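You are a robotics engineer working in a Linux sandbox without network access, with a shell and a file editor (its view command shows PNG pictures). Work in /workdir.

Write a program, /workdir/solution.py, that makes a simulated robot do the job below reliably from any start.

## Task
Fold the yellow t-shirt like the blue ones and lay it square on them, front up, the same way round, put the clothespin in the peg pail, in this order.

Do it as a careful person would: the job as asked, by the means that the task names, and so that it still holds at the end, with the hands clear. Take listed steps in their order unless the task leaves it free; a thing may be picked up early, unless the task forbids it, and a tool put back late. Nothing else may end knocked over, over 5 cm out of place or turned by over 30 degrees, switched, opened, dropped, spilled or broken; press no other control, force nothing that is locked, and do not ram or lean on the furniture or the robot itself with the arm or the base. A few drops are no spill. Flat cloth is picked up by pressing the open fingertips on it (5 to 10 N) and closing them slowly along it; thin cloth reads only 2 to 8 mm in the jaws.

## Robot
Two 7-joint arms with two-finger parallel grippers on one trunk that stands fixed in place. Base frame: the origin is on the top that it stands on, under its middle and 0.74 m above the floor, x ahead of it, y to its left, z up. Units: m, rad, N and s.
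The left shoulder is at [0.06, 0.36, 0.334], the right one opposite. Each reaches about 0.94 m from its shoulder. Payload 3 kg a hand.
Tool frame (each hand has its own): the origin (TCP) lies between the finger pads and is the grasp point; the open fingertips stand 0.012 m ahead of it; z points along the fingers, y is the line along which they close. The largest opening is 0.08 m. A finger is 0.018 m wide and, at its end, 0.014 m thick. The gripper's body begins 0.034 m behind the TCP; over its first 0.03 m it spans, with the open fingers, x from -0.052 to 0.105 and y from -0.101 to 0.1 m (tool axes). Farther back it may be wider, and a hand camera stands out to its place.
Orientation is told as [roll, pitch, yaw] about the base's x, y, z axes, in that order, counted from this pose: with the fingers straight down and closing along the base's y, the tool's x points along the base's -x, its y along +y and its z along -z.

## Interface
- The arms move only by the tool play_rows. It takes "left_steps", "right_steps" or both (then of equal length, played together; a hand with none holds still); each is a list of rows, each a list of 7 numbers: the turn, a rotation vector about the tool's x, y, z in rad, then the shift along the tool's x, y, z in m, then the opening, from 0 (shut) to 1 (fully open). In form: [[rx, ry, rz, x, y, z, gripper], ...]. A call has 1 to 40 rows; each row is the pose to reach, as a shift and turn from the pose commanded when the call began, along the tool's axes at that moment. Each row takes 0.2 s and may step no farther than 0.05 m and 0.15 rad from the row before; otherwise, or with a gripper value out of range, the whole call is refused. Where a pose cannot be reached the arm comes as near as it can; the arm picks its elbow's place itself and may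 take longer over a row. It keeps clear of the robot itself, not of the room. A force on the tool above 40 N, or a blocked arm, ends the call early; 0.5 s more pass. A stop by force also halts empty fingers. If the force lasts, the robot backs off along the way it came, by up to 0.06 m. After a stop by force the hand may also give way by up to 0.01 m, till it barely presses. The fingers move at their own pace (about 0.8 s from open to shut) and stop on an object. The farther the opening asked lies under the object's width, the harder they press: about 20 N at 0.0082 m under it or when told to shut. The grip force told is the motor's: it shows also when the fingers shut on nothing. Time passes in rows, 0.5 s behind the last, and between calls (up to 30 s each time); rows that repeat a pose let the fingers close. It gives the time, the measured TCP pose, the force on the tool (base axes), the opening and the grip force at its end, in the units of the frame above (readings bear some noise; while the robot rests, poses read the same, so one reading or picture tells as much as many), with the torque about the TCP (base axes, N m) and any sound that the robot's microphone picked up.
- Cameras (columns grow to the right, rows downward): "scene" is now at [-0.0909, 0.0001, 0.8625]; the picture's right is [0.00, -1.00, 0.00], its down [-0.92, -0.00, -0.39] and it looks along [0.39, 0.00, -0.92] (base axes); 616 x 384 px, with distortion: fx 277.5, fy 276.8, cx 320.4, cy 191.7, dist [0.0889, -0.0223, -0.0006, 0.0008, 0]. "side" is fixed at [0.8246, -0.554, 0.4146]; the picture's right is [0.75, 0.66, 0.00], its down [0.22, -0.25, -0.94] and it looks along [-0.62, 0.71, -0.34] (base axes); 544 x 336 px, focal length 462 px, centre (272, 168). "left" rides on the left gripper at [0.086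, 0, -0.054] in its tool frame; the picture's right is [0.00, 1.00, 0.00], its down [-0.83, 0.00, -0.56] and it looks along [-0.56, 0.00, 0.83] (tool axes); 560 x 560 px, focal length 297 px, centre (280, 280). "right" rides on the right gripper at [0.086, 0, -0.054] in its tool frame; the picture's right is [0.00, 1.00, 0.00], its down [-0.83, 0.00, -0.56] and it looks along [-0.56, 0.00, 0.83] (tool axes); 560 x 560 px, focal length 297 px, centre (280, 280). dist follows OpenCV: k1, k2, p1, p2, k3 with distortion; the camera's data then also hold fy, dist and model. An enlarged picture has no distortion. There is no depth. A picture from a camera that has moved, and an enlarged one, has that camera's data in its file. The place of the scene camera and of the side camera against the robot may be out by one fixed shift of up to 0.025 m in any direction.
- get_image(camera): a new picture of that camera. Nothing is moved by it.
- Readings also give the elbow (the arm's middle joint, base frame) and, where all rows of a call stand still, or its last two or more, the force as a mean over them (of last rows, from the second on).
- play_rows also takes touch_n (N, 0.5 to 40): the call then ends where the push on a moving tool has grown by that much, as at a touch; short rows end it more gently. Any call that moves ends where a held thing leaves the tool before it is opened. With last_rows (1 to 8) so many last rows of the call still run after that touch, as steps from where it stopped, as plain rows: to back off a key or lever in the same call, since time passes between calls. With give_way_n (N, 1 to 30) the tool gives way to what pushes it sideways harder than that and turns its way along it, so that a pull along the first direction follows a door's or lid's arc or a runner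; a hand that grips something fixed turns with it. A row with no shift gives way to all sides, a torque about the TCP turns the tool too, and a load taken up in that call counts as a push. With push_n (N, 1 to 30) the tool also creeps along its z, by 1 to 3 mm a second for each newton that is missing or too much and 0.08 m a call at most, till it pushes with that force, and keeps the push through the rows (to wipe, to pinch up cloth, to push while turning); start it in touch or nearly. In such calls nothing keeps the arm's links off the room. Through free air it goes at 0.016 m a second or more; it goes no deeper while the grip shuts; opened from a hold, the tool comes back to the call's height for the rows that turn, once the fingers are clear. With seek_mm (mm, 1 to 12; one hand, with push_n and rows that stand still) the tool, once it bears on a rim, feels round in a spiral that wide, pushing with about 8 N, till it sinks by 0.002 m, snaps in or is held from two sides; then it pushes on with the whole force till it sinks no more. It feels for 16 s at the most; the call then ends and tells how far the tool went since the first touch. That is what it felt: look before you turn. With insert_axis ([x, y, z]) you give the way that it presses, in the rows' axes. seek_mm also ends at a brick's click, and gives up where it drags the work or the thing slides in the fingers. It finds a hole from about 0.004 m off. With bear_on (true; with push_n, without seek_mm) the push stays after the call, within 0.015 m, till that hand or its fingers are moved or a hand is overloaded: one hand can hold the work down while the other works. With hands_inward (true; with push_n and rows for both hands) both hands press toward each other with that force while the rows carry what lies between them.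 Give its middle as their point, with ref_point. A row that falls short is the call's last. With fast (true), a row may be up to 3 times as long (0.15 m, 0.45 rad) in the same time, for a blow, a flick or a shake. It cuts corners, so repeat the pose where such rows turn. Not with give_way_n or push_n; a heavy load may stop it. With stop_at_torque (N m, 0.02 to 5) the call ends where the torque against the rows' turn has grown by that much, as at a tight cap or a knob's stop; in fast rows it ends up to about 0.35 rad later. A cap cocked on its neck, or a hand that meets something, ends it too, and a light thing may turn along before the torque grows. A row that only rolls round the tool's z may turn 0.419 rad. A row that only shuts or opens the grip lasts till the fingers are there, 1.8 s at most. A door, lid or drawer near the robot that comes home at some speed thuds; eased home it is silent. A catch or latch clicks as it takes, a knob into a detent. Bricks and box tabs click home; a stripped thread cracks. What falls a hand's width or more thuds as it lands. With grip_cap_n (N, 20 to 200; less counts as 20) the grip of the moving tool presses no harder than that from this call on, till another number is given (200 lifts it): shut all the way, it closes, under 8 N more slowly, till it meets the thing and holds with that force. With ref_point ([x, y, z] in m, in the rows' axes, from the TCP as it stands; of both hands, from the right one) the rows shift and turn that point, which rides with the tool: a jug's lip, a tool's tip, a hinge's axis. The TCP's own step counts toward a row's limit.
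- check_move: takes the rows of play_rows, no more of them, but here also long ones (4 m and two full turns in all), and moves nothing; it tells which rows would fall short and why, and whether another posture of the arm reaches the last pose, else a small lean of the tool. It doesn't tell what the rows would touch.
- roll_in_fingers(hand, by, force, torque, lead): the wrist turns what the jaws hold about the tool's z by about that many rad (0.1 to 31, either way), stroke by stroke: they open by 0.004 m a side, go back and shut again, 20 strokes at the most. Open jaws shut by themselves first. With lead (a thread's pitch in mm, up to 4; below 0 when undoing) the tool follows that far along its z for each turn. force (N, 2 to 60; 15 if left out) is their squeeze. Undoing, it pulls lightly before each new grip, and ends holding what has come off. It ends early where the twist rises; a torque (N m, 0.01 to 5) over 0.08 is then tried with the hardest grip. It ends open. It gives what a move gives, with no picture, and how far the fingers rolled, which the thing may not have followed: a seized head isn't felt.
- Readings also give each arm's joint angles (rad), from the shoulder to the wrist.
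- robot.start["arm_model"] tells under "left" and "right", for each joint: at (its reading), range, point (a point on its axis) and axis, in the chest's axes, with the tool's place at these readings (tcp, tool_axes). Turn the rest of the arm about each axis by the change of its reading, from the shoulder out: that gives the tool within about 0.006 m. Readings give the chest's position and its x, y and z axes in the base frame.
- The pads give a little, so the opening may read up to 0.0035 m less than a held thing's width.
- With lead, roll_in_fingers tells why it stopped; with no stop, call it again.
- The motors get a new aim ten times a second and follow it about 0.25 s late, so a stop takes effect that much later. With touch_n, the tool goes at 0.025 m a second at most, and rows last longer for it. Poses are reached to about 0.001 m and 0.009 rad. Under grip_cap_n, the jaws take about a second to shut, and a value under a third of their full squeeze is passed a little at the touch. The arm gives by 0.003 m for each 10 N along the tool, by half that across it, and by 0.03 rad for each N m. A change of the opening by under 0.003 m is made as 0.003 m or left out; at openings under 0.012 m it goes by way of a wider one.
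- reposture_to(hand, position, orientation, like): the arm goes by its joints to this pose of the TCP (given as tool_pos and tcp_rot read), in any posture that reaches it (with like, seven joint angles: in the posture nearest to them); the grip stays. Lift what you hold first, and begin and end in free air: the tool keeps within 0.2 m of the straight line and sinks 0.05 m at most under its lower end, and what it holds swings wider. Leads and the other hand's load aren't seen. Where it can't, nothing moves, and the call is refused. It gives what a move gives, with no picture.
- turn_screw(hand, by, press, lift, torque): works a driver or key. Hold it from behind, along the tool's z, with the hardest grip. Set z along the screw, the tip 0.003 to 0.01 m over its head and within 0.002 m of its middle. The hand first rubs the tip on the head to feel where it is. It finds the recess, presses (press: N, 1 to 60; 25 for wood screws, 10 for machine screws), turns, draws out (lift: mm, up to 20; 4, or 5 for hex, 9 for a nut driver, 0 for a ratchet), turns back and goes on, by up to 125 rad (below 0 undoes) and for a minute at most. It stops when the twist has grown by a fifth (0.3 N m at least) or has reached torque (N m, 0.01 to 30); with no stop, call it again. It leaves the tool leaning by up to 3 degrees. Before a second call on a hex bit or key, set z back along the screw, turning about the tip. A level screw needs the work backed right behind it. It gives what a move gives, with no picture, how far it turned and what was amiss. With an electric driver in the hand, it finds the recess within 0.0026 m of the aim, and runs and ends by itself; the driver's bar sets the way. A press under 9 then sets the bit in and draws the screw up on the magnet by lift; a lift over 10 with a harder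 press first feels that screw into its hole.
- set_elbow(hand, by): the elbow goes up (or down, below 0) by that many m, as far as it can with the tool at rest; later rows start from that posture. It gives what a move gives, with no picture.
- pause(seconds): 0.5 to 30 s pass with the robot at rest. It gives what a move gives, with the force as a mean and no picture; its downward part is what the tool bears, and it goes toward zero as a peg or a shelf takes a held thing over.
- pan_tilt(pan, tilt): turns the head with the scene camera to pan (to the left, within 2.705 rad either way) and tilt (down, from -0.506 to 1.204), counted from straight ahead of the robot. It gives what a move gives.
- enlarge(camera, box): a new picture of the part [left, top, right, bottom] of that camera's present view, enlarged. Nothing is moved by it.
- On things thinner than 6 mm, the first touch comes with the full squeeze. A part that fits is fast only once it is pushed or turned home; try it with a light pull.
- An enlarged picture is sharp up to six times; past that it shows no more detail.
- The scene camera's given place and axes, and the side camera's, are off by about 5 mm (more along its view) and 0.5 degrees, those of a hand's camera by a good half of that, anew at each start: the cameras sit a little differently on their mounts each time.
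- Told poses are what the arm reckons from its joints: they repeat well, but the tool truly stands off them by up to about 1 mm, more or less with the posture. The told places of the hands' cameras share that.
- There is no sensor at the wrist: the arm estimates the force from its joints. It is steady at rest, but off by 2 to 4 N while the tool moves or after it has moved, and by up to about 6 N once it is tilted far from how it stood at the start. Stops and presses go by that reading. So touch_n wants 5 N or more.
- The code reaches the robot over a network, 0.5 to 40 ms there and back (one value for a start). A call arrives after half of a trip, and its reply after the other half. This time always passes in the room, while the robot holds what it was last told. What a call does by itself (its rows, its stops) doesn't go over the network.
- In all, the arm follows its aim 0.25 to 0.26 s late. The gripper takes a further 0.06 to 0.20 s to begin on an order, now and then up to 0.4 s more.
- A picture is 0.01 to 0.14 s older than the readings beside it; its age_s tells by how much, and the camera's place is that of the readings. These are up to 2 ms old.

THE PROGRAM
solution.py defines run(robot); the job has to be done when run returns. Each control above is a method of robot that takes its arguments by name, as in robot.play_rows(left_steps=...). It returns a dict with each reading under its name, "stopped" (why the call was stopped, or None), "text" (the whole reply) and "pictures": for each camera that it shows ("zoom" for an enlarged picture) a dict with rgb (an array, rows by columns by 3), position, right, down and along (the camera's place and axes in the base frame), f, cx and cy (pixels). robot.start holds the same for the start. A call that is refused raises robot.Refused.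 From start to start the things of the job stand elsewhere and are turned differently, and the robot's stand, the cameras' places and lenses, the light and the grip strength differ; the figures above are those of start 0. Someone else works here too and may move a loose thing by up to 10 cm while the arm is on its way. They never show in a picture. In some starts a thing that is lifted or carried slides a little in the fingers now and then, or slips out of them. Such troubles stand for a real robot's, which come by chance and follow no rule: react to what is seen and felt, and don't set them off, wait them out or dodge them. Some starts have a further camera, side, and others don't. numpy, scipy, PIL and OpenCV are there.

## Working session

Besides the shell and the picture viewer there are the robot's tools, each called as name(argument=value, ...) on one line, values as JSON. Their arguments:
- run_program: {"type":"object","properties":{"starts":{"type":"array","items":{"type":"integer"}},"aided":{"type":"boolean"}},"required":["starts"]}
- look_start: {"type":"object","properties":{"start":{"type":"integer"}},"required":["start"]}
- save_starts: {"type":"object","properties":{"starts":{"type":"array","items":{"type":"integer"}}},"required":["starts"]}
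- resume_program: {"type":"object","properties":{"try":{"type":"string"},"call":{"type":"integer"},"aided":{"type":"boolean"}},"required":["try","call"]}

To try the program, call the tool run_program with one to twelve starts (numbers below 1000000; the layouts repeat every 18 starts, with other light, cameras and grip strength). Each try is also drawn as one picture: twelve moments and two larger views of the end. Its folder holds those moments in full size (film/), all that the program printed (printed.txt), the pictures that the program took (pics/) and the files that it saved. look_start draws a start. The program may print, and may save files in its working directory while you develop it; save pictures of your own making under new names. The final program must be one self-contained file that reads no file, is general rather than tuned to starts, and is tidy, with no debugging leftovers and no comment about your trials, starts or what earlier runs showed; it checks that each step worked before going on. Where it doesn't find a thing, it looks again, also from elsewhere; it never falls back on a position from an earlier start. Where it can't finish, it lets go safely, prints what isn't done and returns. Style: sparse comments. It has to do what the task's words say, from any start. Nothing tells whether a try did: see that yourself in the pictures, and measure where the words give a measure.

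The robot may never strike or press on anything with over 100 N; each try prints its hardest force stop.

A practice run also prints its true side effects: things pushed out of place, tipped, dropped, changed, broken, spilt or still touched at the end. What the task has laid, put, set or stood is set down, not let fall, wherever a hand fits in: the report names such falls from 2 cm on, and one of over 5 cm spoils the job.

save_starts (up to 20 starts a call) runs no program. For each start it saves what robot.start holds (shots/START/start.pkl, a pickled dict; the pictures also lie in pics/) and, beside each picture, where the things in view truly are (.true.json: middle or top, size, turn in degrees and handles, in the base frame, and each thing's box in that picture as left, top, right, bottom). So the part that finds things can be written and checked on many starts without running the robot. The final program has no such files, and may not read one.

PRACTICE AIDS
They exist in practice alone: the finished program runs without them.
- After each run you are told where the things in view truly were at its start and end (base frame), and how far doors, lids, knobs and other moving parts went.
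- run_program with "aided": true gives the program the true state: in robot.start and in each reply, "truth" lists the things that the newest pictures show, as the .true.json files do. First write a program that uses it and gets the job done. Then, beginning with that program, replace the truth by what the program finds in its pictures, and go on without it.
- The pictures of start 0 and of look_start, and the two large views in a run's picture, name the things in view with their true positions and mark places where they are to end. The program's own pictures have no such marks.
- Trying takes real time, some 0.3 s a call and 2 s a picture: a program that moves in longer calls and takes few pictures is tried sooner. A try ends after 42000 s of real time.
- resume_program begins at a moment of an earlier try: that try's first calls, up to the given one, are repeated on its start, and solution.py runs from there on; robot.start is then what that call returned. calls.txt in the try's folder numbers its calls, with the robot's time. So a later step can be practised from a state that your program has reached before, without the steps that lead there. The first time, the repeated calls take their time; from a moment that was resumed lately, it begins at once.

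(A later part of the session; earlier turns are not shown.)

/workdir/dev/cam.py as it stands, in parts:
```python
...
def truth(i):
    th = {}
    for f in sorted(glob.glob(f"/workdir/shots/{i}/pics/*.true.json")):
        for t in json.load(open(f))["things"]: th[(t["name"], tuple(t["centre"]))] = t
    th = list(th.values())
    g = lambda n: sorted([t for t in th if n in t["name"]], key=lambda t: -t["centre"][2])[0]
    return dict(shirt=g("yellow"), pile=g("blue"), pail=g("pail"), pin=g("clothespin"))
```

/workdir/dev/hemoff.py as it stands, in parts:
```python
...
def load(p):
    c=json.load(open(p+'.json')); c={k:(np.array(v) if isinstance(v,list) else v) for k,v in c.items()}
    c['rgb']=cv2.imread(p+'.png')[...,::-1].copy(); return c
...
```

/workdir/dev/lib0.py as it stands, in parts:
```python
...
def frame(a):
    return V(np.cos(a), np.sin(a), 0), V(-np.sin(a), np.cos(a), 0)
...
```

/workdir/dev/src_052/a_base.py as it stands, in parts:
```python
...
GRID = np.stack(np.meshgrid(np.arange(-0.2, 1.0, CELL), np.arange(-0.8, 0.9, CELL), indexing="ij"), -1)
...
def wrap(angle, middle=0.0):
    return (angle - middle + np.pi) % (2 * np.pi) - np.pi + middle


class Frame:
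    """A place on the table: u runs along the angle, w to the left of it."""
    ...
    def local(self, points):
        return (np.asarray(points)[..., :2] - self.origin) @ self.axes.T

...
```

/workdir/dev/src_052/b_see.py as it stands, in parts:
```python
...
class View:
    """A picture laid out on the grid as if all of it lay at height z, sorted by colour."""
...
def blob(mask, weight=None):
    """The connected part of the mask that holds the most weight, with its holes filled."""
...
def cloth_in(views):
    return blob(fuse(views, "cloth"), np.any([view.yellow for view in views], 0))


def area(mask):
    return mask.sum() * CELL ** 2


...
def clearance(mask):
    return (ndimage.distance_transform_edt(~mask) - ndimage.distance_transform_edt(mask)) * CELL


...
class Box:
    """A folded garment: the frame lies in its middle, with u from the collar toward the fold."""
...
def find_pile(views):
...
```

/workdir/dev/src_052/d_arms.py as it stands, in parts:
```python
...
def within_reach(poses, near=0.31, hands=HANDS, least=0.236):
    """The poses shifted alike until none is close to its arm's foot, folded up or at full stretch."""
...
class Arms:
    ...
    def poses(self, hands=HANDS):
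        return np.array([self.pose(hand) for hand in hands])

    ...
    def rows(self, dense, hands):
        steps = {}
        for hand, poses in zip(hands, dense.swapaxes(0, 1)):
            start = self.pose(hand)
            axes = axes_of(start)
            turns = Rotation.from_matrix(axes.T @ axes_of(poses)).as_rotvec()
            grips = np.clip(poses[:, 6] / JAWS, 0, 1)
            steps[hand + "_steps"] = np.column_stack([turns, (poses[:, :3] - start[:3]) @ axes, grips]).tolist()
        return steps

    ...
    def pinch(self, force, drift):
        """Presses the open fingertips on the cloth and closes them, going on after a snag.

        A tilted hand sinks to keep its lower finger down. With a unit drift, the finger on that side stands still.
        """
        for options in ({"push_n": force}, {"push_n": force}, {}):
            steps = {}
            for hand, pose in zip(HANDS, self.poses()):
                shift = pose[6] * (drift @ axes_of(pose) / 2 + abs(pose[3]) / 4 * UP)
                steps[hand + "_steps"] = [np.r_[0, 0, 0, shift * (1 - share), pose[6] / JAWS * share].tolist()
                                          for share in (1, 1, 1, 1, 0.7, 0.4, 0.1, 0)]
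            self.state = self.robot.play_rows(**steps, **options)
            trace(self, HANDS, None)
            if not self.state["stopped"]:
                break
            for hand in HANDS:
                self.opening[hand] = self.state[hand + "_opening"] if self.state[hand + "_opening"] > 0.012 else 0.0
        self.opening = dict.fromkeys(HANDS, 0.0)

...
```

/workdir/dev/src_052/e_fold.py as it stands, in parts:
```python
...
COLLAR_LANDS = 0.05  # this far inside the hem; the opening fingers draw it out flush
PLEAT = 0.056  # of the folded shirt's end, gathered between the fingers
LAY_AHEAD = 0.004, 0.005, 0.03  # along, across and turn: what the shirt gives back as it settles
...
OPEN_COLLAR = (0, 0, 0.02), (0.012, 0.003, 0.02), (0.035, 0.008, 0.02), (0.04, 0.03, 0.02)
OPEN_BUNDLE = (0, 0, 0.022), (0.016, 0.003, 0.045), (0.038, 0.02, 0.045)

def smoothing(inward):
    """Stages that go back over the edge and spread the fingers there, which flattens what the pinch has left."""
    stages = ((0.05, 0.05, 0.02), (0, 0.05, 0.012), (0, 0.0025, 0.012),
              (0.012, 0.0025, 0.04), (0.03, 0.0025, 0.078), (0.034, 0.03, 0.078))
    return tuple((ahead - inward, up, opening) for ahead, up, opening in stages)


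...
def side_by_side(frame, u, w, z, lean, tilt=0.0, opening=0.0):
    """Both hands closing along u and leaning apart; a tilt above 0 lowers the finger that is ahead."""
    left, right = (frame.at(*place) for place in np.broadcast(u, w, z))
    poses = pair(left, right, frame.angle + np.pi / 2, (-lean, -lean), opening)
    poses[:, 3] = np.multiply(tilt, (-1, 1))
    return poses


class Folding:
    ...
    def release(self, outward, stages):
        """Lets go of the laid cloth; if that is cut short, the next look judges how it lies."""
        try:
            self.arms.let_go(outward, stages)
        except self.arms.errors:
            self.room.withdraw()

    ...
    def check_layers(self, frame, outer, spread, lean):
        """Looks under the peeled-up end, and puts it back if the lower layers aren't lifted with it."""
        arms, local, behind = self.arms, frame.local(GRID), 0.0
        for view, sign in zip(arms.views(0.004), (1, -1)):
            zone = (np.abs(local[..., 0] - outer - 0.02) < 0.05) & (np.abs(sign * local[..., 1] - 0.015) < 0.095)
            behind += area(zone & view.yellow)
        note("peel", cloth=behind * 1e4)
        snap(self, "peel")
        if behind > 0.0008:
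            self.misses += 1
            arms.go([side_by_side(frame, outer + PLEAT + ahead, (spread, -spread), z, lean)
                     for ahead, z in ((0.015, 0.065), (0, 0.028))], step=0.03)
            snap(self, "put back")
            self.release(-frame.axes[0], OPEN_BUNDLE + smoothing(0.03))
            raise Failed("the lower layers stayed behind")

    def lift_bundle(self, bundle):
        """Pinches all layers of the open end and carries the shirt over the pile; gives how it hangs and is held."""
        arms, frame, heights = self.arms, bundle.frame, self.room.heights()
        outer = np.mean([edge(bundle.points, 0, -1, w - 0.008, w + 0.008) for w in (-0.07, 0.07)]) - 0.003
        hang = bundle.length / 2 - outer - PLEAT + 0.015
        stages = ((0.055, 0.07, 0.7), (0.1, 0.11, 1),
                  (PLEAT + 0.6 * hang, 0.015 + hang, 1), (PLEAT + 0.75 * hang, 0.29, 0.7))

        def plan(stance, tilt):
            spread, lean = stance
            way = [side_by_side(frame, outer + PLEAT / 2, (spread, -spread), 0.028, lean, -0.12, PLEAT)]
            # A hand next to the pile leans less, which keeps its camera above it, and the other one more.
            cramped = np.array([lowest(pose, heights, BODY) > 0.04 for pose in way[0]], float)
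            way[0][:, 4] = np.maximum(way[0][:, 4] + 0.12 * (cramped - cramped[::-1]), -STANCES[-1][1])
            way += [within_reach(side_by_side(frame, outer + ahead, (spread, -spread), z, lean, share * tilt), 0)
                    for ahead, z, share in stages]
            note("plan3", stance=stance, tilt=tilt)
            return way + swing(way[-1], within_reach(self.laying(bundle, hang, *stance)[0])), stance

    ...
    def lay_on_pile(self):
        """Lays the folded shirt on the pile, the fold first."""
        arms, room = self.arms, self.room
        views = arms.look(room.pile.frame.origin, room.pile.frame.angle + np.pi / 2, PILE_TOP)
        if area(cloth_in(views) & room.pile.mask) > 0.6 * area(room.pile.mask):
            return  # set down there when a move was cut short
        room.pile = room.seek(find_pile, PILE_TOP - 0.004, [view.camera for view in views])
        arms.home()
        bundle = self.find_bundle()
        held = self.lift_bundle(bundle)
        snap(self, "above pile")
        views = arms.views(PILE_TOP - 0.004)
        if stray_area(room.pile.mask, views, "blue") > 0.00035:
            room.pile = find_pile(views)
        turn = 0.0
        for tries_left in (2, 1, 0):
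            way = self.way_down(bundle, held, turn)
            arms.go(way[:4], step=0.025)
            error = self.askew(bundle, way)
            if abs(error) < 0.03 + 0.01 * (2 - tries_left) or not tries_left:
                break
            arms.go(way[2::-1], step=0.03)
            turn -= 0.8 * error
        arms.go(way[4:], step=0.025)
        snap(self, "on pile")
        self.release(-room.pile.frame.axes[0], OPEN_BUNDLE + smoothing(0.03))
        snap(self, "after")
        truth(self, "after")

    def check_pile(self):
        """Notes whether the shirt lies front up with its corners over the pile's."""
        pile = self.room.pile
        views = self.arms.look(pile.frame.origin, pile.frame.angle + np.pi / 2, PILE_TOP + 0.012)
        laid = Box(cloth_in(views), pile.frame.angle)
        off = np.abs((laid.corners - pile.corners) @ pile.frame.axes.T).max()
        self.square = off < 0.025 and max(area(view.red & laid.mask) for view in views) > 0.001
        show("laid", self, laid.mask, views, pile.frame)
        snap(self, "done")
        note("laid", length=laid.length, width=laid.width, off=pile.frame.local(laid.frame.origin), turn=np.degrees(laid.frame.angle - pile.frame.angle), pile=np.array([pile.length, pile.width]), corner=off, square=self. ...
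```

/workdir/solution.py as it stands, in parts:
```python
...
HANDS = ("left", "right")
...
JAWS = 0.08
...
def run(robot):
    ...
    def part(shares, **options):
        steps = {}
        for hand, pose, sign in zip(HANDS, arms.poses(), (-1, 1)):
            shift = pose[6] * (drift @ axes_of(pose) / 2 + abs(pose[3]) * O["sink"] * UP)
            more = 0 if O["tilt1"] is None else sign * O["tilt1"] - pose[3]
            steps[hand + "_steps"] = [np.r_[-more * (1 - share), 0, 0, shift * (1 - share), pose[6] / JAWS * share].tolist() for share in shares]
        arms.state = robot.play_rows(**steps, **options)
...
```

```bash
cd /workdir/dev; cat > endcheck.py <<'EOF'
import sys, glob, types, numpy as np, cv2
from multiprocessing import Pool
from hemoff import m, load
import cam as C
def job(d):
    s=d.split('start')[1]
    try:
        P=[p[:-4] for p in sorted(glob.glob(d+'/pics/*.png')) if '000_' not in p]
        k=next(i for i,p in enumerate(P) if 'scene' in p and int(p.split('/')[-1][:3])>50)
        cams=[load(p) for p in P[:k]]; pairs=[cams[i:i+2] for i in range(k-2,0,-2)][::-1]
        b=C.truth(int(s)%18)['pile']; f=m.Frame(b['centre'],np.radians(b['yaw']-90))
        idx=[i for i,pr in enumerate(pairs[:-1]) if min(c['position'][2] for c in pr)>0.38 and np.linalg.norm((pr[0]['position']+pr[1]['position'])[:2]/2-f.origin)<0.17]
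        j=[i for i in idx if i>=5 and i+5<len(pairs)][-1]
        pile=m.find_pile([m.View(c,m.PILE_TOP-0.004) for c in pairs[j]])
        views=[m.View(c,0.054) for c in pairs[-1]]
        laid=m.Box(m.cloth_in(views),pile.frame.angle)
        off=np.abs((laid.corners-pile.corners)@pile.frame.axes.T).max()
        out=(np.abs(pile.frame.local(m.GRID[laid.mask]))-[pile.length/2,pile.width/2]).max()
        own=(np.abs(laid.points)-[laid.length/2,laid.width/2]).max()
        gap=m.clearance(laid.mask)[pile.mask].max()
        fill=m.area(laid.mask)/(laid.length*laid.width)
        agree=m.area(m.blob(views[0].cloth)^m.blob(views[1].cloth))
        return '%s off %.3f out %.3f own %.3f gap %.3f fill %.2f xor %.4f turn %+.1f'%(d[8:],off,out,own,gap,fill,agree,np.degrees(m.wrap(laid.frame.angle-pile.frame.angle)))
    except Exception as e: return d[8:]+' '+repr(e)
if __name__=='__main__':
    D=[d for r in sys.argv[1:] for d in sorted(glob.glob(f'../runs/{r}*'))]
    with Pool(2) as p:
        for l in p.imap(job,D): print(l)
EOF
python endcheck.py 042_start116 047 048 052
```

```text
042_start116 StopIteration()
047_start145 off 0.007 out 0.005 own 0.006 gap 0.008 fill 0.98 xor 0.0025 turn +0.4
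047_start151 off 0.016 out 0.013 own 0.010 gap 0.011 fill 1.00 xor 0.0043 turn +3.4
047_start152 off 0.006 out 0.008 own 0.006 gap 0.008 fill 0.99 xor 0.0024 turn +0.3
047_start154 off 0.021 out 0.013 own 0.004 gap 0.022 fill 0.98 xor 0.0035 turn -5.6
047_start155 off 0.014 out 0.014 own 0.005 gap 0.014 fill 0.97 xor 0.0049 turn +6.5
047_start156 off 0.013 out 0.008 own 0.009 gap 0.018 fill 0.98 xor 0.0065 turn -1.7
047_start157 off 0.011 out 0.009 own 0.006 gap 0.011 fill 0.98 xor 0.0040 turn -3.0
047_start158 off 0.009 out 0.004 own 0.004 gap 0.014 fill 0.98 xor 0.0023 turn -0.0
047_start161 off 0.009 out 0.013 own 0.007 gap 0.016 fill 0.97 xor 0.0030 turn -1.3
047_start163 off 0.022 out 0.021 own 0.006 gap 0.019 fill 0.98 xor 0.0043 turn +4.1
047_start172 off 0.011 out 0.008 own 0.006 gap 0.016 fill 0.98 xor 0.0043 turn -1.2
047_start173 off 0.021 out 0.011 own 0.004 gap 0.021 fill 0.97 xor 0.0050 turn +5.7
048_start180 off 0.008 out 0.012 own 0.005 gap 0.004 fill 0.99 xor 0.0025 turn -0.8
048_start181 off 0.012 out 0.003 own 0.004 gap 0.018 fill 0.97 xor 0.0028 turn -2.4
048_start183 off 0.008 out 0.008 own 0.007 gap 0.016 fill 0.97 xor 0.0027 turn -1.1
048_start186 off 0.009 out 0.007 own 0.005 gap 0.012 fill 0.99 xor 0.0043 turn -0.1
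048_start187 off 0.007 out 0.009 own 0.007 gap 0.010 fill 0.97 xor 0.0050 turn +2.4
048_start190 off 0.021 out 0.014 own 0.006 gap 0.021 fill 0.98 xor 0.0017 turn -3.4
048_start191 off 0.013 out 0.008 own 0.006 gap 0.012 fill 0.97 xor 0.0029 turn -1.5
048_start194 off 0.010 out 0.011 own 0.005 gap 0.012 fill 0.98 xor 0.0042 turn +1.8
048_start197 off 0.007 out 0.010 own 0.009 gap 0.017 fill 0.98 xor 0.0040 turn -1.6
048_start199 off 0.008 out 0.008 own 0.005 gap 0.009 fill 0.99 xor 0.0054 turn -1.9
048_start209 off 0.008 out 0.008 own 0.003 gap 0.012 fill 0.98 xor 0.0040 turn +2.0
048_start212 off 0.009 out 0.008 own 0.007 gap 0.006 fill 0.99 xor 0.0029 turn +2.0
052_start216 off 0.006 out 0.014 own 0.009 gap 0.009 fill 0.99 xor 0.0032 turn +1.4
052_start217 off 0.011 out 0.005 own 0.005 gap 0.019 fill 0.98 xor 0.0031 turn +0.6
052_start218 off 0.012 out 0.006 own 0.006 gap 0.014 fill 0.99 xor 0.0029 turn +0.4
052_start219 off 0.008 out 0.009 own 0.005 gap 0.014 fill 0.98 xor 0.0034 turn +1.5
052_start220 off 0.008 out 0.009 own 0.007 gap 0.010 fill 0.98 xor 0.0036 turn +1.7
052_start221 off 0.019 out 0.020 own 0.010 gap 0.018 fill 0.95 xor 0.0060 turn +6.2
052_start222 off 0.007 out 0.010 own 0.004 gap 0.008 fill 0.99 xor 0.0036 turn +0.5
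052_start223 off 0.004 out 0.005 own 0.008 gap 0.010 fill 0.98 xor 0.0039 turn -0.8
052_start224 off 0.010 out 0.010 own 0.008 gap 0.009 fill 1.00 xor 0.0026 turn +0.7
052_start225 off 0.007 out 0.013 own 0.007 gap 0.017 fill 0.99 xor 0.0025 turn +0.8
052_start226 off 0.005 out 0.015 own 0.011 gap 0.017 fill 0.94 xor 0.0083 turn -0.2
052_start227 off 0.005 out 0.008 own 0.005 gap 0.009 fill 0.98 xor 0.0042 turn +1.1
```

```bash
cd /workdir/dev; python - <<'EOF'
def sub(path, pairs):
    t=open(path).read()
    for a,b in pairs:
        assert t.count(a)==1,(path,a,t.count(a))
        t=t.replace(a,b)
    open(path,'w').write(t)
sub('src/d_arms.py',[
("""            steps = {}
            for hand, pose in zip(HANDS, self.poses()):
                shift = pose[6] * (drift""","""            # The press builds up in the first half of the rows; it can't once the grip shuts.
            count = max(4, round(max(self.opening.values()) / 0.0085))
            steps, shares = {}, np.clip(np.linspace(2.2, -0.2, 2 * count + 1)[1:], 0, 1)
            for hand, pose in zip(HANDS, self.poses()):
                shift = pose[6] * (drift"""),
("for share in (1, 1, 1, 1, 0.7, 0.4, 0.1, 0)]","for share in shares]")])
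sub('src/e_fold.py',[
("PLEAT = 0.056 ","PLEAT = 0.064 "),
("""OPEN_BUNDLE = (0, 0, 0.022), (0.016, 0.003, 0.045), (0.038, 0.02, 0.045)""","""OPEN_BUNDLE = (0, 0, 0.022), (0.02, 0.003, 0.052), (0.046, 0.02, 0.052)"""),
("self.release(-frame.axes[0], OPEN_BUNDLE + smoothing(0.03))","self.release(-frame.axes[0], OPEN_BUNDLE + smoothing(0.022))"),
("self.release(-room.pile.frame.axes[0], OPEN_BUNDLE + smoothing(0.03))","self.release(-room.pile.frame.axes[0], OPEN_BUNDLE + smoothing(0.022))"),
("""        stages = ((0.055, 0.07, 0.7), (0.1, 0.11, 1),
                  (PLEAT + 0.6 * hang, 0.015 + hang, 1), (PLEAT + 0.75 * hang, 0.29, 0.7))""",
"""        stages = (0, 0.07, 0.7), (0.044, 0.11, 1), (0.6 * hang, 0.015 + hang, 1), (0.75 * hang, 0.29, 0.7)"""),
("(spread, -spread), 0.028, lean, -0.12, PLEAT)]","(spread, -spread), 0.024, lean, -0.11, PLEAT)]"),
("""            way += [within_reach(side_by_side(frame, outer + ahead, (spread, -spread), z, lean, share * tilt), 0)
""","""            way += [within_reach(side_by_side(frame, inner + ahead, (spread, -spread), z, lean, share * tilt), 0)
"""),
("""        hang = bundle.length / 2 - outer - PLEAT + 0.015
""","""        inner = outer + PLEAT
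        hang = bundle.length / 2 - inner + 0.015
"""),
("""        self.square = off < 0.025 and max(area(view.red & laid.mask) for view in views) > 0.001
""","""        filled = area(laid.mask) > 0.96 * laid.length * laid.width
        self.square = off < 0.025 and filled and max(area(view.red & laid.mask) for view in views) > 0.001
""")])
EOF
grep -n "lowest(pose, heights, BODY) > 0.04" src/e_fold.py; python final.py; diff final_052.py ../solution.py
```

```text
240:            cramped = np.array([lowest(pose, heights, BODY) > 0.04 for pose in way[0]], float)
1301 lines
576c576,578
<             steps = {}
---
>             # The press builds up in the first half of the rows; it can't once the grip shuts.
>             count = max(4, round(max(self.opening.values()) / 0.0085))
>             steps, shares = {}, np.clip(np.linspace(2.2, -0.2, 2 * count + 1)[1:], 0, 1)
580c582
<                                           for share in (1, 1, 1, 1, 0.7, 0.4, 0.1, 0)]
---
>                                           for share in shares]
708c710
< PLEAT = 0.056  # of the folded shirt's end, gathered between the fingers
---
> PLEAT = 0.064  # of the folded shirt's end, gathered between the fingers
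712c714
< OPEN_BUNDLE = (0, 0, 0.022), (0.016, 0.003, 0.045), (0.038, 0.02, 0.045)
---
> OPEN_BUNDLE = (0, 0, 0.022), (0.02, 0.003, 0.052), (0.046, 0.02, 0.052)
913c915
<             self.release(-frame.axes[0], OPEN_BUNDLE + smoothing(0.03))
---
>             self.release(-frame.axes[0], OPEN_BUNDLE + smoothing(0.022))
920,922c922,924
<         hang = bundle.length / 2 - outer - PLEAT + 0.015
<         stages = ((0.055, 0.07, 0.7), (0.1, 0.11, 1),
<                   (PLEAT + 0.6 * hang, 0.015 + hang, 1), (PLEAT + 0.75 * hang, 0.29, 0.7))
---
>         inner = outer + PLEAT
>         hang = bundle.length / 2 - inner + 0.015
>         stages = (0, 0.07, 0.7), (0.044, 0.11, 1), (0.6 * hang, 0.015 + hang, 1), (0.75 * hang, 0.29, 0.7)
926c928
<             way = [side_by_side(frame, outer + PLEAT / 2, (spread, -spread), 0.028, lean, -0.12, PLEAT)]
---
>             way = [side_by_side(frame, outer + PLEAT / 2, (spread, -spread), 0.024, lean, -0.11, PLEAT)]
930c932
<             way += [within_reach(side_by_side(frame, outer + ahead, (spread, -spread), z, lean, share * tilt), 0)
---
>             way += [within_reach(side_by_side(frame, inner + ahead, (spread, -spread), z, lean, share * tilt), 0)
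997c999
<         self.release(-room.pile.frame.axes[0], OPEN_BUNDLE + smoothing(0.03))
---
>         self.release(-room.pile.frame.axes[0], OPEN_BUNDLE + smoothing(0.022))
1005c1007,1008
<         self.square = off < 0.025 and max(area(view.red & laid.mask) for view in views) > 0.001
---
>         filled = area(laid.mask) > 0.96 * laid.length * laid.width
>         self.square = off < 0.025 and filled and max(area(view.red & laid.mask) for view in views) > 0.001
```

```bash
cd /workdir/dev; python - <<'EOF'
t=open('src/d_arms.py').read()
a="""                steps[hand + "_steps"] = [np.r_[0, 0, 0, shift * (1 - share), pose[6] / JAWS * share].tolist()
                                          for share in shares]
"""
assert a in t
EOF
timeout 500 python mock.py 5 10 2>&1 | tail -8; cp ../solution.py final_059.py; cp -r src src_059
```

```text
5 times [28.9, 13.7, 19.1, 28.6, 1.7, 26.4]
10 times [28.3, 13.7, 18.9, 34.2, 2.3, 28.8]
     3 ('lay_on_pile', 'right', np.float64(0.721), np.float64(0.914), -30, [0.48, 0.45, 0.09, 0.36, -0.84, 0.56])
```

run_program(starts=[228,229,230,231,232,233,234,235,236,237,239,244])

```text
start 228: the program ran to its end; ended at 230 s after 129 calls; force stops 0; side effects: none; picture: runs/059_start228/film.png
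truly, at the start (base frame, m): small yellow t-shirt middle [0.36, -0.098, 0.002], its own corners (two of the hem, then the upper outer ends) [[0.632, -0.183, 0.002], [0.527, 0.133, 0.002], [0.178, 0.105, 0.002], [0.331, -0.373, 0.003]], the middle of its top edge [0.168, -0.162, 0.002], 100% lying open; clothespin middle [0.074, 0.193, 0.005], turned -140.0 degrees; peg pail middle [0.232, 0.315, 0.043], turned 10.0 degrees; small folded blue t-shirt middle [0.49, 0.344, 0.031], turned 79.0 degrees; small folded blue t-shirt middle [0.48, 0.346, 0.01], turned 76.0 degrees
truly, at the end (base frame, m): small yellow t-shirt middle [0.498, 0.341, 0.054], its own corners (two of the hem, then the upper outer ends) [[0.406, 0.341, 0.054], [0.412, 0.378, 0.047], [0.459, 0.283, 0.06], [0.501, 0.373, 0.056]], the middle of its top edge [0.408, 0.367, 0.043], 26% lying open; clothespin middle [0.233, 0.313, 0.009], turned -30.0 degrees; peg pail middle [0.232, 0.315, 0.043], turned 10.0 degrees; small folded blue t-shirt middle [0.489, 0.344, 0.031], turned 79.0 degrees; small folded blue t-shirt middle [0.48, 0.346, 0.01], turned 76.0 degrees
done: the shirt lies square on the pile
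done: the clothespin is in the pail

start 229: the program ran to its end; ended at 209 s after 117 calls; force stops 0; side effects: none; picture: runs/059_start229/film.png
truly, at the start (base frame, m): small yellow t-shirt middle [0.312, 0.089, 0.002], its own corners (two of the hem, then the upper outer ends) [[0.358, -0.192, 0.002], [0.594, 0.043, 0.002], [0.41, 0.349, 0.003], [0.053, -0.008, 0.003]], the middle of its top edge [0.169, 0.233, 0.002], 100% lying open; clothespin middle [0.273, 0.488, 0.005], turned 107.0 degrees; peg pail middle [0.449, 0.504, 0.043], turned 93.0 degrees; small folded blue t-shirt middle [0.674, 0.318, 0.031], turned 29.0 degrees; small folded blue t-shirt middle [0.667, 0.324, 0.01], turned 26.0 degrees
truly, at the end (base frame, m): small yellow t-shirt middle [0.679, 0.314, 0.055], its own corners (two of the hem, then the upper outer ends) [[0.609, 0.397, 0.047], [0.644, 0.42, 0.053], [0.641, 0.311, 0.051], [0.734, 0.352, 0.059]], the middle of its top edge [0.635, 0.398, 0.056], 25% lying open; clothespin middle [0.457, 0.495, 0.009], turned 46.0 degrees; peg pail middle [0.449, 0.504, 0.043], turned 93.0 degrees; small folded blue t-shirt middle [0.677, 0.319, 0.031], turned 29.0 degrees; small folded blue t-shirt middle [0.669, 0.325, 0.01], turned 27.0 degrees
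done: the shirt lies square on the pile
done: the clothespin is in the pail

start 230: the program ran to its end; ended at 308 s after 161 calls; force stops 0; side effects: none; picture: runs/059_start230/film.png
truly, at the start (base frame, m): small yellow t-shirt middle [0.366, -0.149, 0.002], its own corners (two of the hem, then the upper outer ends) [[0.604, -0.307, 0.002], [0.591, 0.026, 0.002], [0.242, 0.098, 0.003], [0.261, -0.406, 0.003]], the middle of its top edge [0.163, -0.157, 0.002], 100% lying open; clothespin middle [0.197, 0.093, 0.005], turned -135.0 degrees; peg pail middle [0.249, 0.316, 0.043], turned -100.0 degrees; small folded blue t-shirt middle [0.488, 0.251, 0.031], turned 93.0 degrees; small folded blue t-shirt middle [0.477, 0.246, 0.01], turned 90.0 degrees
truly, at the end (base frame, m): small yellow t-shirt middle [0.497, 0.25, 0.055], its own corners (two of the hem, then the upper outer ends) [[0.403, 0.23, 0.05], [0.4, 0.269, 0.047], [0.471, 0.199, 0.055], [0.497, 0.302, 0.051]], the middle of its top edge [0.398, 0.236, 0.046], 24% lying open; clothespin middle [0.253, 0.312, 0.009], turned -30.0 degrees; peg pail middle [0.249, 0.316, 0.043], turned -100.0 degrees; small folded blue t-shirt middle [0.488, 0.251, 0.031], turned 93.0 degrees; small folded blue t-shirt middle [0.477, 0.246, 0.01], turned 90.0 degrees
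done: the shirt lies square on the pile
put away: a move was stopped: stopped in row 8 (right hand): the held thing left the tool; the commanded pose is now the measured one
put away: the fingers missed the clothespin
done: the clothespin is in the pail

start 231: the program ran to its end; ended at 193 s after 114 calls; force stops 0; side effects: none; picture: runs/059_start231/film.png
truly, at the start (base frame, m): small yellow t-shirt middle [0.326, 0.093, 0.002], its own corners (two of the hem, then the upper outer ends) [[0.36, -0.19, 0.002], [0.605, 0.035, 0.002], [0.435, 0.348, 0.003], [0.063, 0.007, 0.003]], the middle of its top edge [0.189, 0.242, 0.002], 100% lying open; clothespin middle [0.335, 0.506, 0.005], turned 33.0 degrees; peg pail middle [0.478, 0.485, 0.043], turned 132.0 degrees; small folded blue t-shirt middle [0.67, 0.3, 0.031], turned 40.0 degrees; small folded blue t-shirt middle [0.664, 0.308, 0.01], turned 38.0 degrees
truly, at the end (base frame, m): small yellow t-shirt middle [0.68, 0.301, 0.055], its own corners (two of the hem, then the upper outer ends) [[0.606, 0.359, 0.043], [0.626, 0.376, 0.046], [0.704, 0.314, 0.051], [0.713, 0.364, 0.055]], the middle of its top edge [0.619, 0.377, 0.044], 25% lying open; clothespin middle [0.473, 0.486, 0.009], turned 30.0 degrees; peg pail middle [0.478, 0.485, 0.043], turned 132.0 degrees; small folded blue t-shirt middle [0.676, 0.301, 0.031], turned 41.0 degrees; small folded blue t-shirt middle [0.668, 0.309, 0.01], turned 38.0 degrees
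done: the shirt lies square on the pile
done: the clothespin is in the pail

start 232: the program ran to its end; ended at 219 s after 123 calls; force stops 0; side effects: none; picture: runs/059_start232/film.png
truly, at the start (base frame, m): small yellow t-shirt middle [0.318, 0.074, 0.002], its own corners (two of the hem, then the upper outer ends) [[0.374, -0.206, 0.002], [0.601, 0.037, 0.002], [0.406, 0.336, 0.003], [0.062, -0.033, 0.003]], the middle of its top edge [0.17, 0.212, 0.002], 100% lying open; clothespin middle [0.202, 0.533, 0.005], turned -102.0 degrees; peg pail middle [0.479, 0.499, 0.043], turned 33.0 degrees; small folded blue t-shirt middle [0.707, 0.327, 0.031], turned 53.0 degrees; small folded blue t-shirt middle [0.692, 0.328, 0.01], turned 51.0 degrees
truly, at the end (base frame, m): small yellow t-shirt middle [0.715, 0.322, 0.055], its own corners (two of the hem, then the upper outer ends) [[0.628, 0.371, 0.047], [0.653, 0.395, 0.047], [0.713, 0.309, 0.05], [0.733, 0.397, 0.056]], the middle of its top edge [0.634, 0.385, 0.049], 24% lying open; clothespin middle [0.477, 0.502, 0.009], turned -148.0 degrees; peg pail middle [0.479, 0.499, 0.043], turned 33.0 degrees; small folded blue t-shirt middle [0.707, 0.327, 0.031], turned 53.0 degrees; small folded blue t-shirt middle [0.692, 0.328, 0.01], turned 51.0 degrees
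done: the shirt lies square on the pile
done: the clothespin is in the pail

start 233: the program ran to its end; ended at 216 s after 142 calls; force stops 0; side effects: none; picture: runs/059_start233/film.png
truly, at the start (base frame, m): small yellow t-shirt middle [0.356, -0.142, 0.002], its own corners (two of the hem, then the upper outer ends) [[0.591, -0.303, 0.002], [0.583, 0.03, 0.002], [0.235, 0.107, 0.003], [0.247, -0.397, 0.002]], the middle of its top edge [0.153, -0.147, 0.002], 100% lying open; clothespin middle [0.01, 0.203, 0.005], turned -32.0 degrees; peg pail middle [0.247, 0.377, 0.043], turned 103.0 degrees; small folded blue t-shirt middle [0.491, 0.221, 0.031], turned 100.0 degrees; small folded blue t-shirt middle [0.48, 0.209, 0.01], turned 97.0 degrees
truly, at the end (base frame, m): small yellow t-shirt middle [0.499, 0.225, 0.055], its own corners (two of the hem, then the upper outer ends) [[0.408, 0.174, 0.052], [0.406, 0.224, 0.053], [0.474, 0.156, 0.055], [0.504, 0.229, 0.05]], the middle of its top edge [0.403, 0.205, 0.043], 25% lying open; clothespin middle [0.24, 0.376, 0.009], turned 0.0 degrees; peg pail middle [0.247, 0.377, 0.043], turned 103.0 degrees; small folded blue t-shirt middle [0.491, 0.221, 0.031], turned 100.0 degrees; small folded blue t-shirt middle [0.48, 0.209, 0.01], turned 97.0 degrees
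done: the shirt lies square on the pile
done: the clothespin is in the pail

start 234: the program ran to its end; ended at 210 s after 120 calls; force stops 0; side effects: none; picture: runs/059_start234/film.png
truly, at the start (base frame, m): small yellow t-shirt middle [0.354, -0.155, 0.002], its own corners (two of the hem, then the upper outer ends) [[0.605, -0.291, 0.002], [0.563, 0.039, 0.002], [0.208, 0.081, 0.003], [0.272, -0.419, 0.003]], the middle of its top edge [0.153, -0.18, 0.002], 100% lying open; clothespin middle [0.006, 0.215, 0.005], turned -131.0 degrees; peg pail middle [0.199, 0.224, 0.043], turned 154.0 degrees; small folded blue t-shirt middle [0.488, 0.245, 0.031], turned 86.0 degrees; small folded blue t-shirt middle [0.478, 0.246, 0.01], turned 83.0 degrees
truly, at the end (base frame, m): small yellow t-shirt middle [0.494, 0.243, 0.054], its own corners (two of the hem, then the upper outer ends) [[0.384, 0.224, 0.05], [0.4, 0.266, 0.048], [0.457, 0.174, 0.055], [0.501, 0.281, 0.05]], the middle of its top edge [0.395, 0.245, 0.047], 25% lying open; clothespin middle [0.209, 0.235, 0.009], turned -72.0 degrees; peg pail middle [0.199, 0.224, 0.043], turned 154.0 degrees; small folded blue t-shirt middle [0.488, 0.245, 0.031], turned 86.0 degrees; small folded blue t-shirt middle [0.478, 0.246, 0.01], turned 83.0 degrees
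done: the shirt lies square on the pile
done: the clothespin is in the pail

start 235: the program ran to its end; ended at 204 s after 114 calls; force stops 0; side effects: none; picture: runs/059_start235/film.png
truly, at the start (base frame, m): small yellow t-shirt middle [0.376, -0.198, 0.002], its own corners (two of the hem, then the upper outer ends) [[0.607, -0.365, 0.002], [0.608, -0.032, 0.002], [0.262, 0.055, 0.003], [0.261, -0.45, 0.003]], the middle of its top edge [0.173, -0.197, 0.002], 100% lying open; clothespin middle [0.085, 0.127, 0.005], turned -64.0 degrees; peg pail middle [0.218, 0.263, 0.043], turned -6.0 degrees; small folded blue t-shirt middle [0.485, 0.231, 0.031], turned 102.0 degrees; small folded blue t-shirt middle [0.475, 0.219, 0.01], turned 99.0 degrees
truly, at the end (base frame, m): small yellow t-shirt middle [0.498, 0.23, 0.054], its own corners (two of the hem, then the upper outer ends) [[0.404, 0.19, 0.058], [0.404, 0.224, 0.047], [0.481, 0.169, 0.056], [0.486, 0.275, 0.055]], the middle of its top edge [0.401, 0.203, 0.048], 25% lying open; clothespin middle [0.215, 0.268, 0.009], turned -60.0 degrees; peg pail middle [0.218, 0.263, 0.043], turned -6.0 degrees; small folded blue t-shirt middle [0.485, 0.231, 0.031], turned 102.0 degrees; small folded blue t-shirt middle [0.475, 0.219, 0.01], turned 99.0 degrees
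done: the shirt lies square on the pile
done: the clothespin is in the pail

start 236: the program ran to its end; ended at 208 s after 115 calls; force stops 0; side effects: none; picture: runs/059_start236/film.png
truly, at the start (base frame, m): small yellow t-shirt middle [0.318, 0.097, 0.002], its own corners (two of the hem, then the upper outer ends) [[0.352, -0.187, 0.002], [0.597, 0.038, 0.002], [0.427, 0.351, 0.003], [0.055, 0.011, 0.003]], the middle of its top edge [0.181, 0.246, 0.002], 100% lying open; clothespin middle [0.26, 0.461, 0.005], turned 21.0 degrees; peg pail middle [0.48, 0.533, 0.043], turned 44.0 degrees; small folded blue t-shirt middle [0.659, 0.339, 0.031], turned 59.0 degrees
truly, at the end (base frame, m): small yellow t-shirt middle [0.667, 0.337, 0.055], its own corners (two of the hem, then the upper outer ends) [[0.578, 0.373, 0.046], [0.597, 0.399, 0.051], [0.619, 0.298, 0.05], [0.667, 0.411, 0.056]], the middle of its top edge [0.582, 0.395, 0.047], 24% lying open; clothespin middle [0.481, 0.537, 0.009], turned 32.0 degrees; peg pail middle [0.48, 0.533, 0.043], turned 44.0 degrees; small folded blue t-shirt middle [0.659, 0.339, 0.031], turned 59.0 degrees; small folded blue t-shirt middle [0.643, 0.337, 0.01], turned 56.0 degrees
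done: the shirt lies square on the pile
done: the clothespin is in the pail

start 237: the program ran to its end; ended at 219 s after 135 calls; force stops 0; side effects: none; picture: runs/059_start237/film.png
truly, at the start (base frame, m): small yellow t-shirt middle [0.374, -0.154, 0.002], its own corners (two of the hem, then the upper outer ends) [[0.576, -0.356, 0.002], [0.629, -0.027, 0.002], [0.301, 0.113, 0.003], [0.22, -0.385, 0.003]], the middle of its top edge [0.174, -0.122, 0.002], 100% lying open; clothespin middle [0.002, 0.194, 0.005], turned 46.0 degrees; peg pail middle [0.248, 0.343, 0.043], turned 65.0 degrees; small folded blue t-shirt middle [0.515, 0.28, 0.031], turned 81.0 degrees; small folded blue t-shirt middle [0.505, 0.284, 0.01], turned 79.0 degrees
truly, at the end (base frame, m): small yellow t-shirt middle [0.52, 0.275, 0.055], its own corners (two of the hem, then the upper outer ends) [[0.434, 0.263, 0.06], [0.439, 0.297, 0.051], [0.474, 0.213, 0.056], [0.503, 0.313, 0.05]], the middle of its top edge [0.425, 0.295, 0.043], 25% lying open; clothespin middle [0.253, 0.334, 0.009], turned 152.0 degrees; peg pail middle [0.248, 0.343, 0.043], turned 65.0 degrees; small folded blue t-shirt middle [0.515, 0.28, 0.031], turned 81.0 degrees; small folded blue t-shirt middle [0.505, 0.284, 0.01], turned 79.0 degrees
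done: the shirt lies square on the pile
done: the clothespin is in the pail

start 239: the program ran to its end; ended at 210 s after 116 calls; force stops 2, the hardest at 40 N; side effects: none; picture: runs/059_start239/film.png
truly, at the start (base frame, m): small yellow t-shirt middle [0.36, -0.145, 0.002], its own corners (two of the hem, then the upper outer ends) [[0.613, -0.277, 0.002], [0.566, 0.053, 0.002], [0.211, 0.089, 0.003], [0.282, -0.411, 0.003]], the middle of its top edge [0.159, -0.173, 0.002], 100% lying open; clothespin middle [0.077, 0.225, 0.005], turned 90.0 degrees; peg pail middle [0.209, 0.248, 0.043], turned -83.0 degrees; small folded blue t-shirt middle [0.496, 0.315, 0.031], turned 76.0 degrees; small folded blue t-shirt middle [0.487, 0.315, 0.01], turned 74.0 degrees
truly, at the end (base frame, m): small yellow t-shirt middle [0.504, 0.314, 0.054], its own corners (two of the hem, then the upper outer ends) [[0.404, 0.309, 0.053], [0.413, 0.341, 0.049], [0.46, 0.252, 0.055], [0.499, 0.372, 0.051]], the middle of its top edge [0.406, 0.336, 0.043], 24% lying open; clothespin middle [0.208, 0.25, 0.01], turned 127.0 degrees; peg pail middle [0.209, 0.248, 0.043], turned -83.0 degrees; small folded blue t-shirt middle [0.496, 0.315, 0.031], turned 76.0 degrees; small folded blue t-shirt middle [0.487, 0.315, 0.01], turned 74.0 degrees
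done: the shirt lies square on the pile
done: the clothespin is in the pail

start 244: the program ran to its end; ended at 230 s after 125 calls; force stops 2, the hardest at 40 N; side effects: none; picture: runs/059_start244/film.png
truly, at the start (base frame, m): small yellow t-shirt middle [0.339, 0.105, 0.002], its own corners (two of the hem, then the upper outer ends) [[0.385, -0.177, 0.002], [0.621, 0.058, 0.002], [0.437, 0.364, 0.003], [0.08, 0.008, 0.003]], the middle of its top edge [0.196, 0.248, 0.002], 100% lying open; clothespin middle [0.298, 0.483, 0.005], turned -27.0 degrees; peg pail middle [0.406, 0.596, 0.043], turned 78.0 degrees; small folded blue t-shirt middle [0.605, 0.413, 0.031], turned 30.0 degrees; small folded blue t-shirt middle [0.598, 0.42, 0.01], turned 28.0 degrees
truly, at the end (base frame, m): small yellow t-shirt middle [0.602, 0.394, 0.056], its own corners (two of the hem, then the upper outer ends) [[0.552, 0.478, 0.054], [0.587, 0.483, 0.058], [0.572, 0.393, 0.051], [0.649, 0.448, 0.06]], the middle of its top edge [0.56, 0.484, 0.05], 23% lying open; clothespin middle [0.397, 0.598, 0.01], turned 21.0 degrees; peg pail middle [0.406, 0.596, 0.043], turned 78.0 degrees; small folded blue t-shirt middle [0.605, 0.413, 0.031], turned 30.0 degrees; small folded blue t-shirt middle [0.598, 0.42, 0.01], turned 28.0 degrees
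done: the shirt lies square on the pile
done: the clothespin is in the pail
```

```bash
cd /workdir/dev; cmp ../solution.py final_059.py && echo same; python verify.py 059 228 229 230 231 232 233 234 235 236 237 239 244; python endcheck.py 059
```

```text
same
228 size diff -0.010 -0.002 edges collar -0.006 fold -0.004 sides -0.001 -0.000 turn -0.4 out 0.006
229 size diff -0.018 -0.005 edges collar -0.008 fold -0.010 sides +0.003 -0.008 turn -0.2 out 0.005
230 size diff -0.020 -0.010 edges collar -0.014 fold -0.006 sides -0.005 -0.005 turn +0.1 out 0.001
231 size diff -0.018 -0.009 edges collar -0.012 fold -0.006 sides +0.001 -0.011 turn +0.5 out 0.007
232 size diff -0.018 -0.012 edges collar -0.014 fold -0.004 sides -0.004 -0.008 turn -0.5 out -0.002
233 size diff -0.015 -0.010 edges collar -0.010 fold -0.006 sides -0.004 -0.006 turn -0.6 out -0.001
234 size diff -0.017 -0.008 edges collar -0.008 fold -0.009 sides -0.008 -0.001 turn -1.0 out 0.003
235 size diff -0.017 -0.007 edges collar -0.015 fold -0.002 sides -0.005 -0.002 turn -1.0 out 0.003
236 size diff -0.020 -0.011 edges collar -0.010 fold -0.010 sides -0.003 -0.008 turn +0.8 out 0.004
237 size diff -0.013 -0.009 edges collar -0.004 fold -0.009 sides -0.009 -0.000 turn +0.2 out 0.004
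239 size diff -0.018 -0.010 edges collar -0.012 fold -0.006 sides -0.007 -0.003 turn +1.8 out 0.002
244 size diff -0.022 -0.013 edges collar -0.021 fold -0.002 sides -0.015 +0.003 turn -5.1 out 0.013
059_start228 off 0.004 out 0.009 own 0.006 gap 0.013 fill 0.97 xor 0.0045 turn -0.1
059_start229 off 0.004 out 0.003 own 0.006 gap 0.007 fill 0.99 xor 0.0046 turn -0.3
059_start230 off 0.008 out 0.004 own 0.006 gap 0.014 fill 0.99 xor 0.0043 turn +1.0
059_start231 off 0.009 out 0.012 own 0.007 gap 0.010 fill 0.99 xor 0.0029 turn -0.3
059_start232 off 0.008 out 0.005 own 0.005 gap 0.014 fill 0.97 xor 0.0030 turn -0.3
059_start233 off 0.008 out 0.006 own 0.003 gap 0.014 fill 0.98 xor 0.0021 turn +0.3
059_start234 off 0.006 out 0.005 own 0.003 gap 0.009 fill 0.99 xor 0.0041 turn -0.5
059_start235 off 0.004 out 0.008 own 0.010 gap 0.011 fill 0.99 xor 0.0028 turn +0.2
059_start236 off 0.012 out 0.010 own 0.006 gap 0.014 fill 0.99 xor 0.0077 turn +1.2
059_start237 off 0.009 out 0.015 own 0.007 gap 0.009 fill 0.98 xor 0.0035 turn +0.5
059_start239 off 0.011 out 0.009 own 0.007 gap 0.012 fill 0.99 xor 0.0028 turn +1.8
059_start244 off 0.021 out 0.011 own 0.006 gap 0.019 fill 0.98 xor 0.0054 turn -4.8
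```

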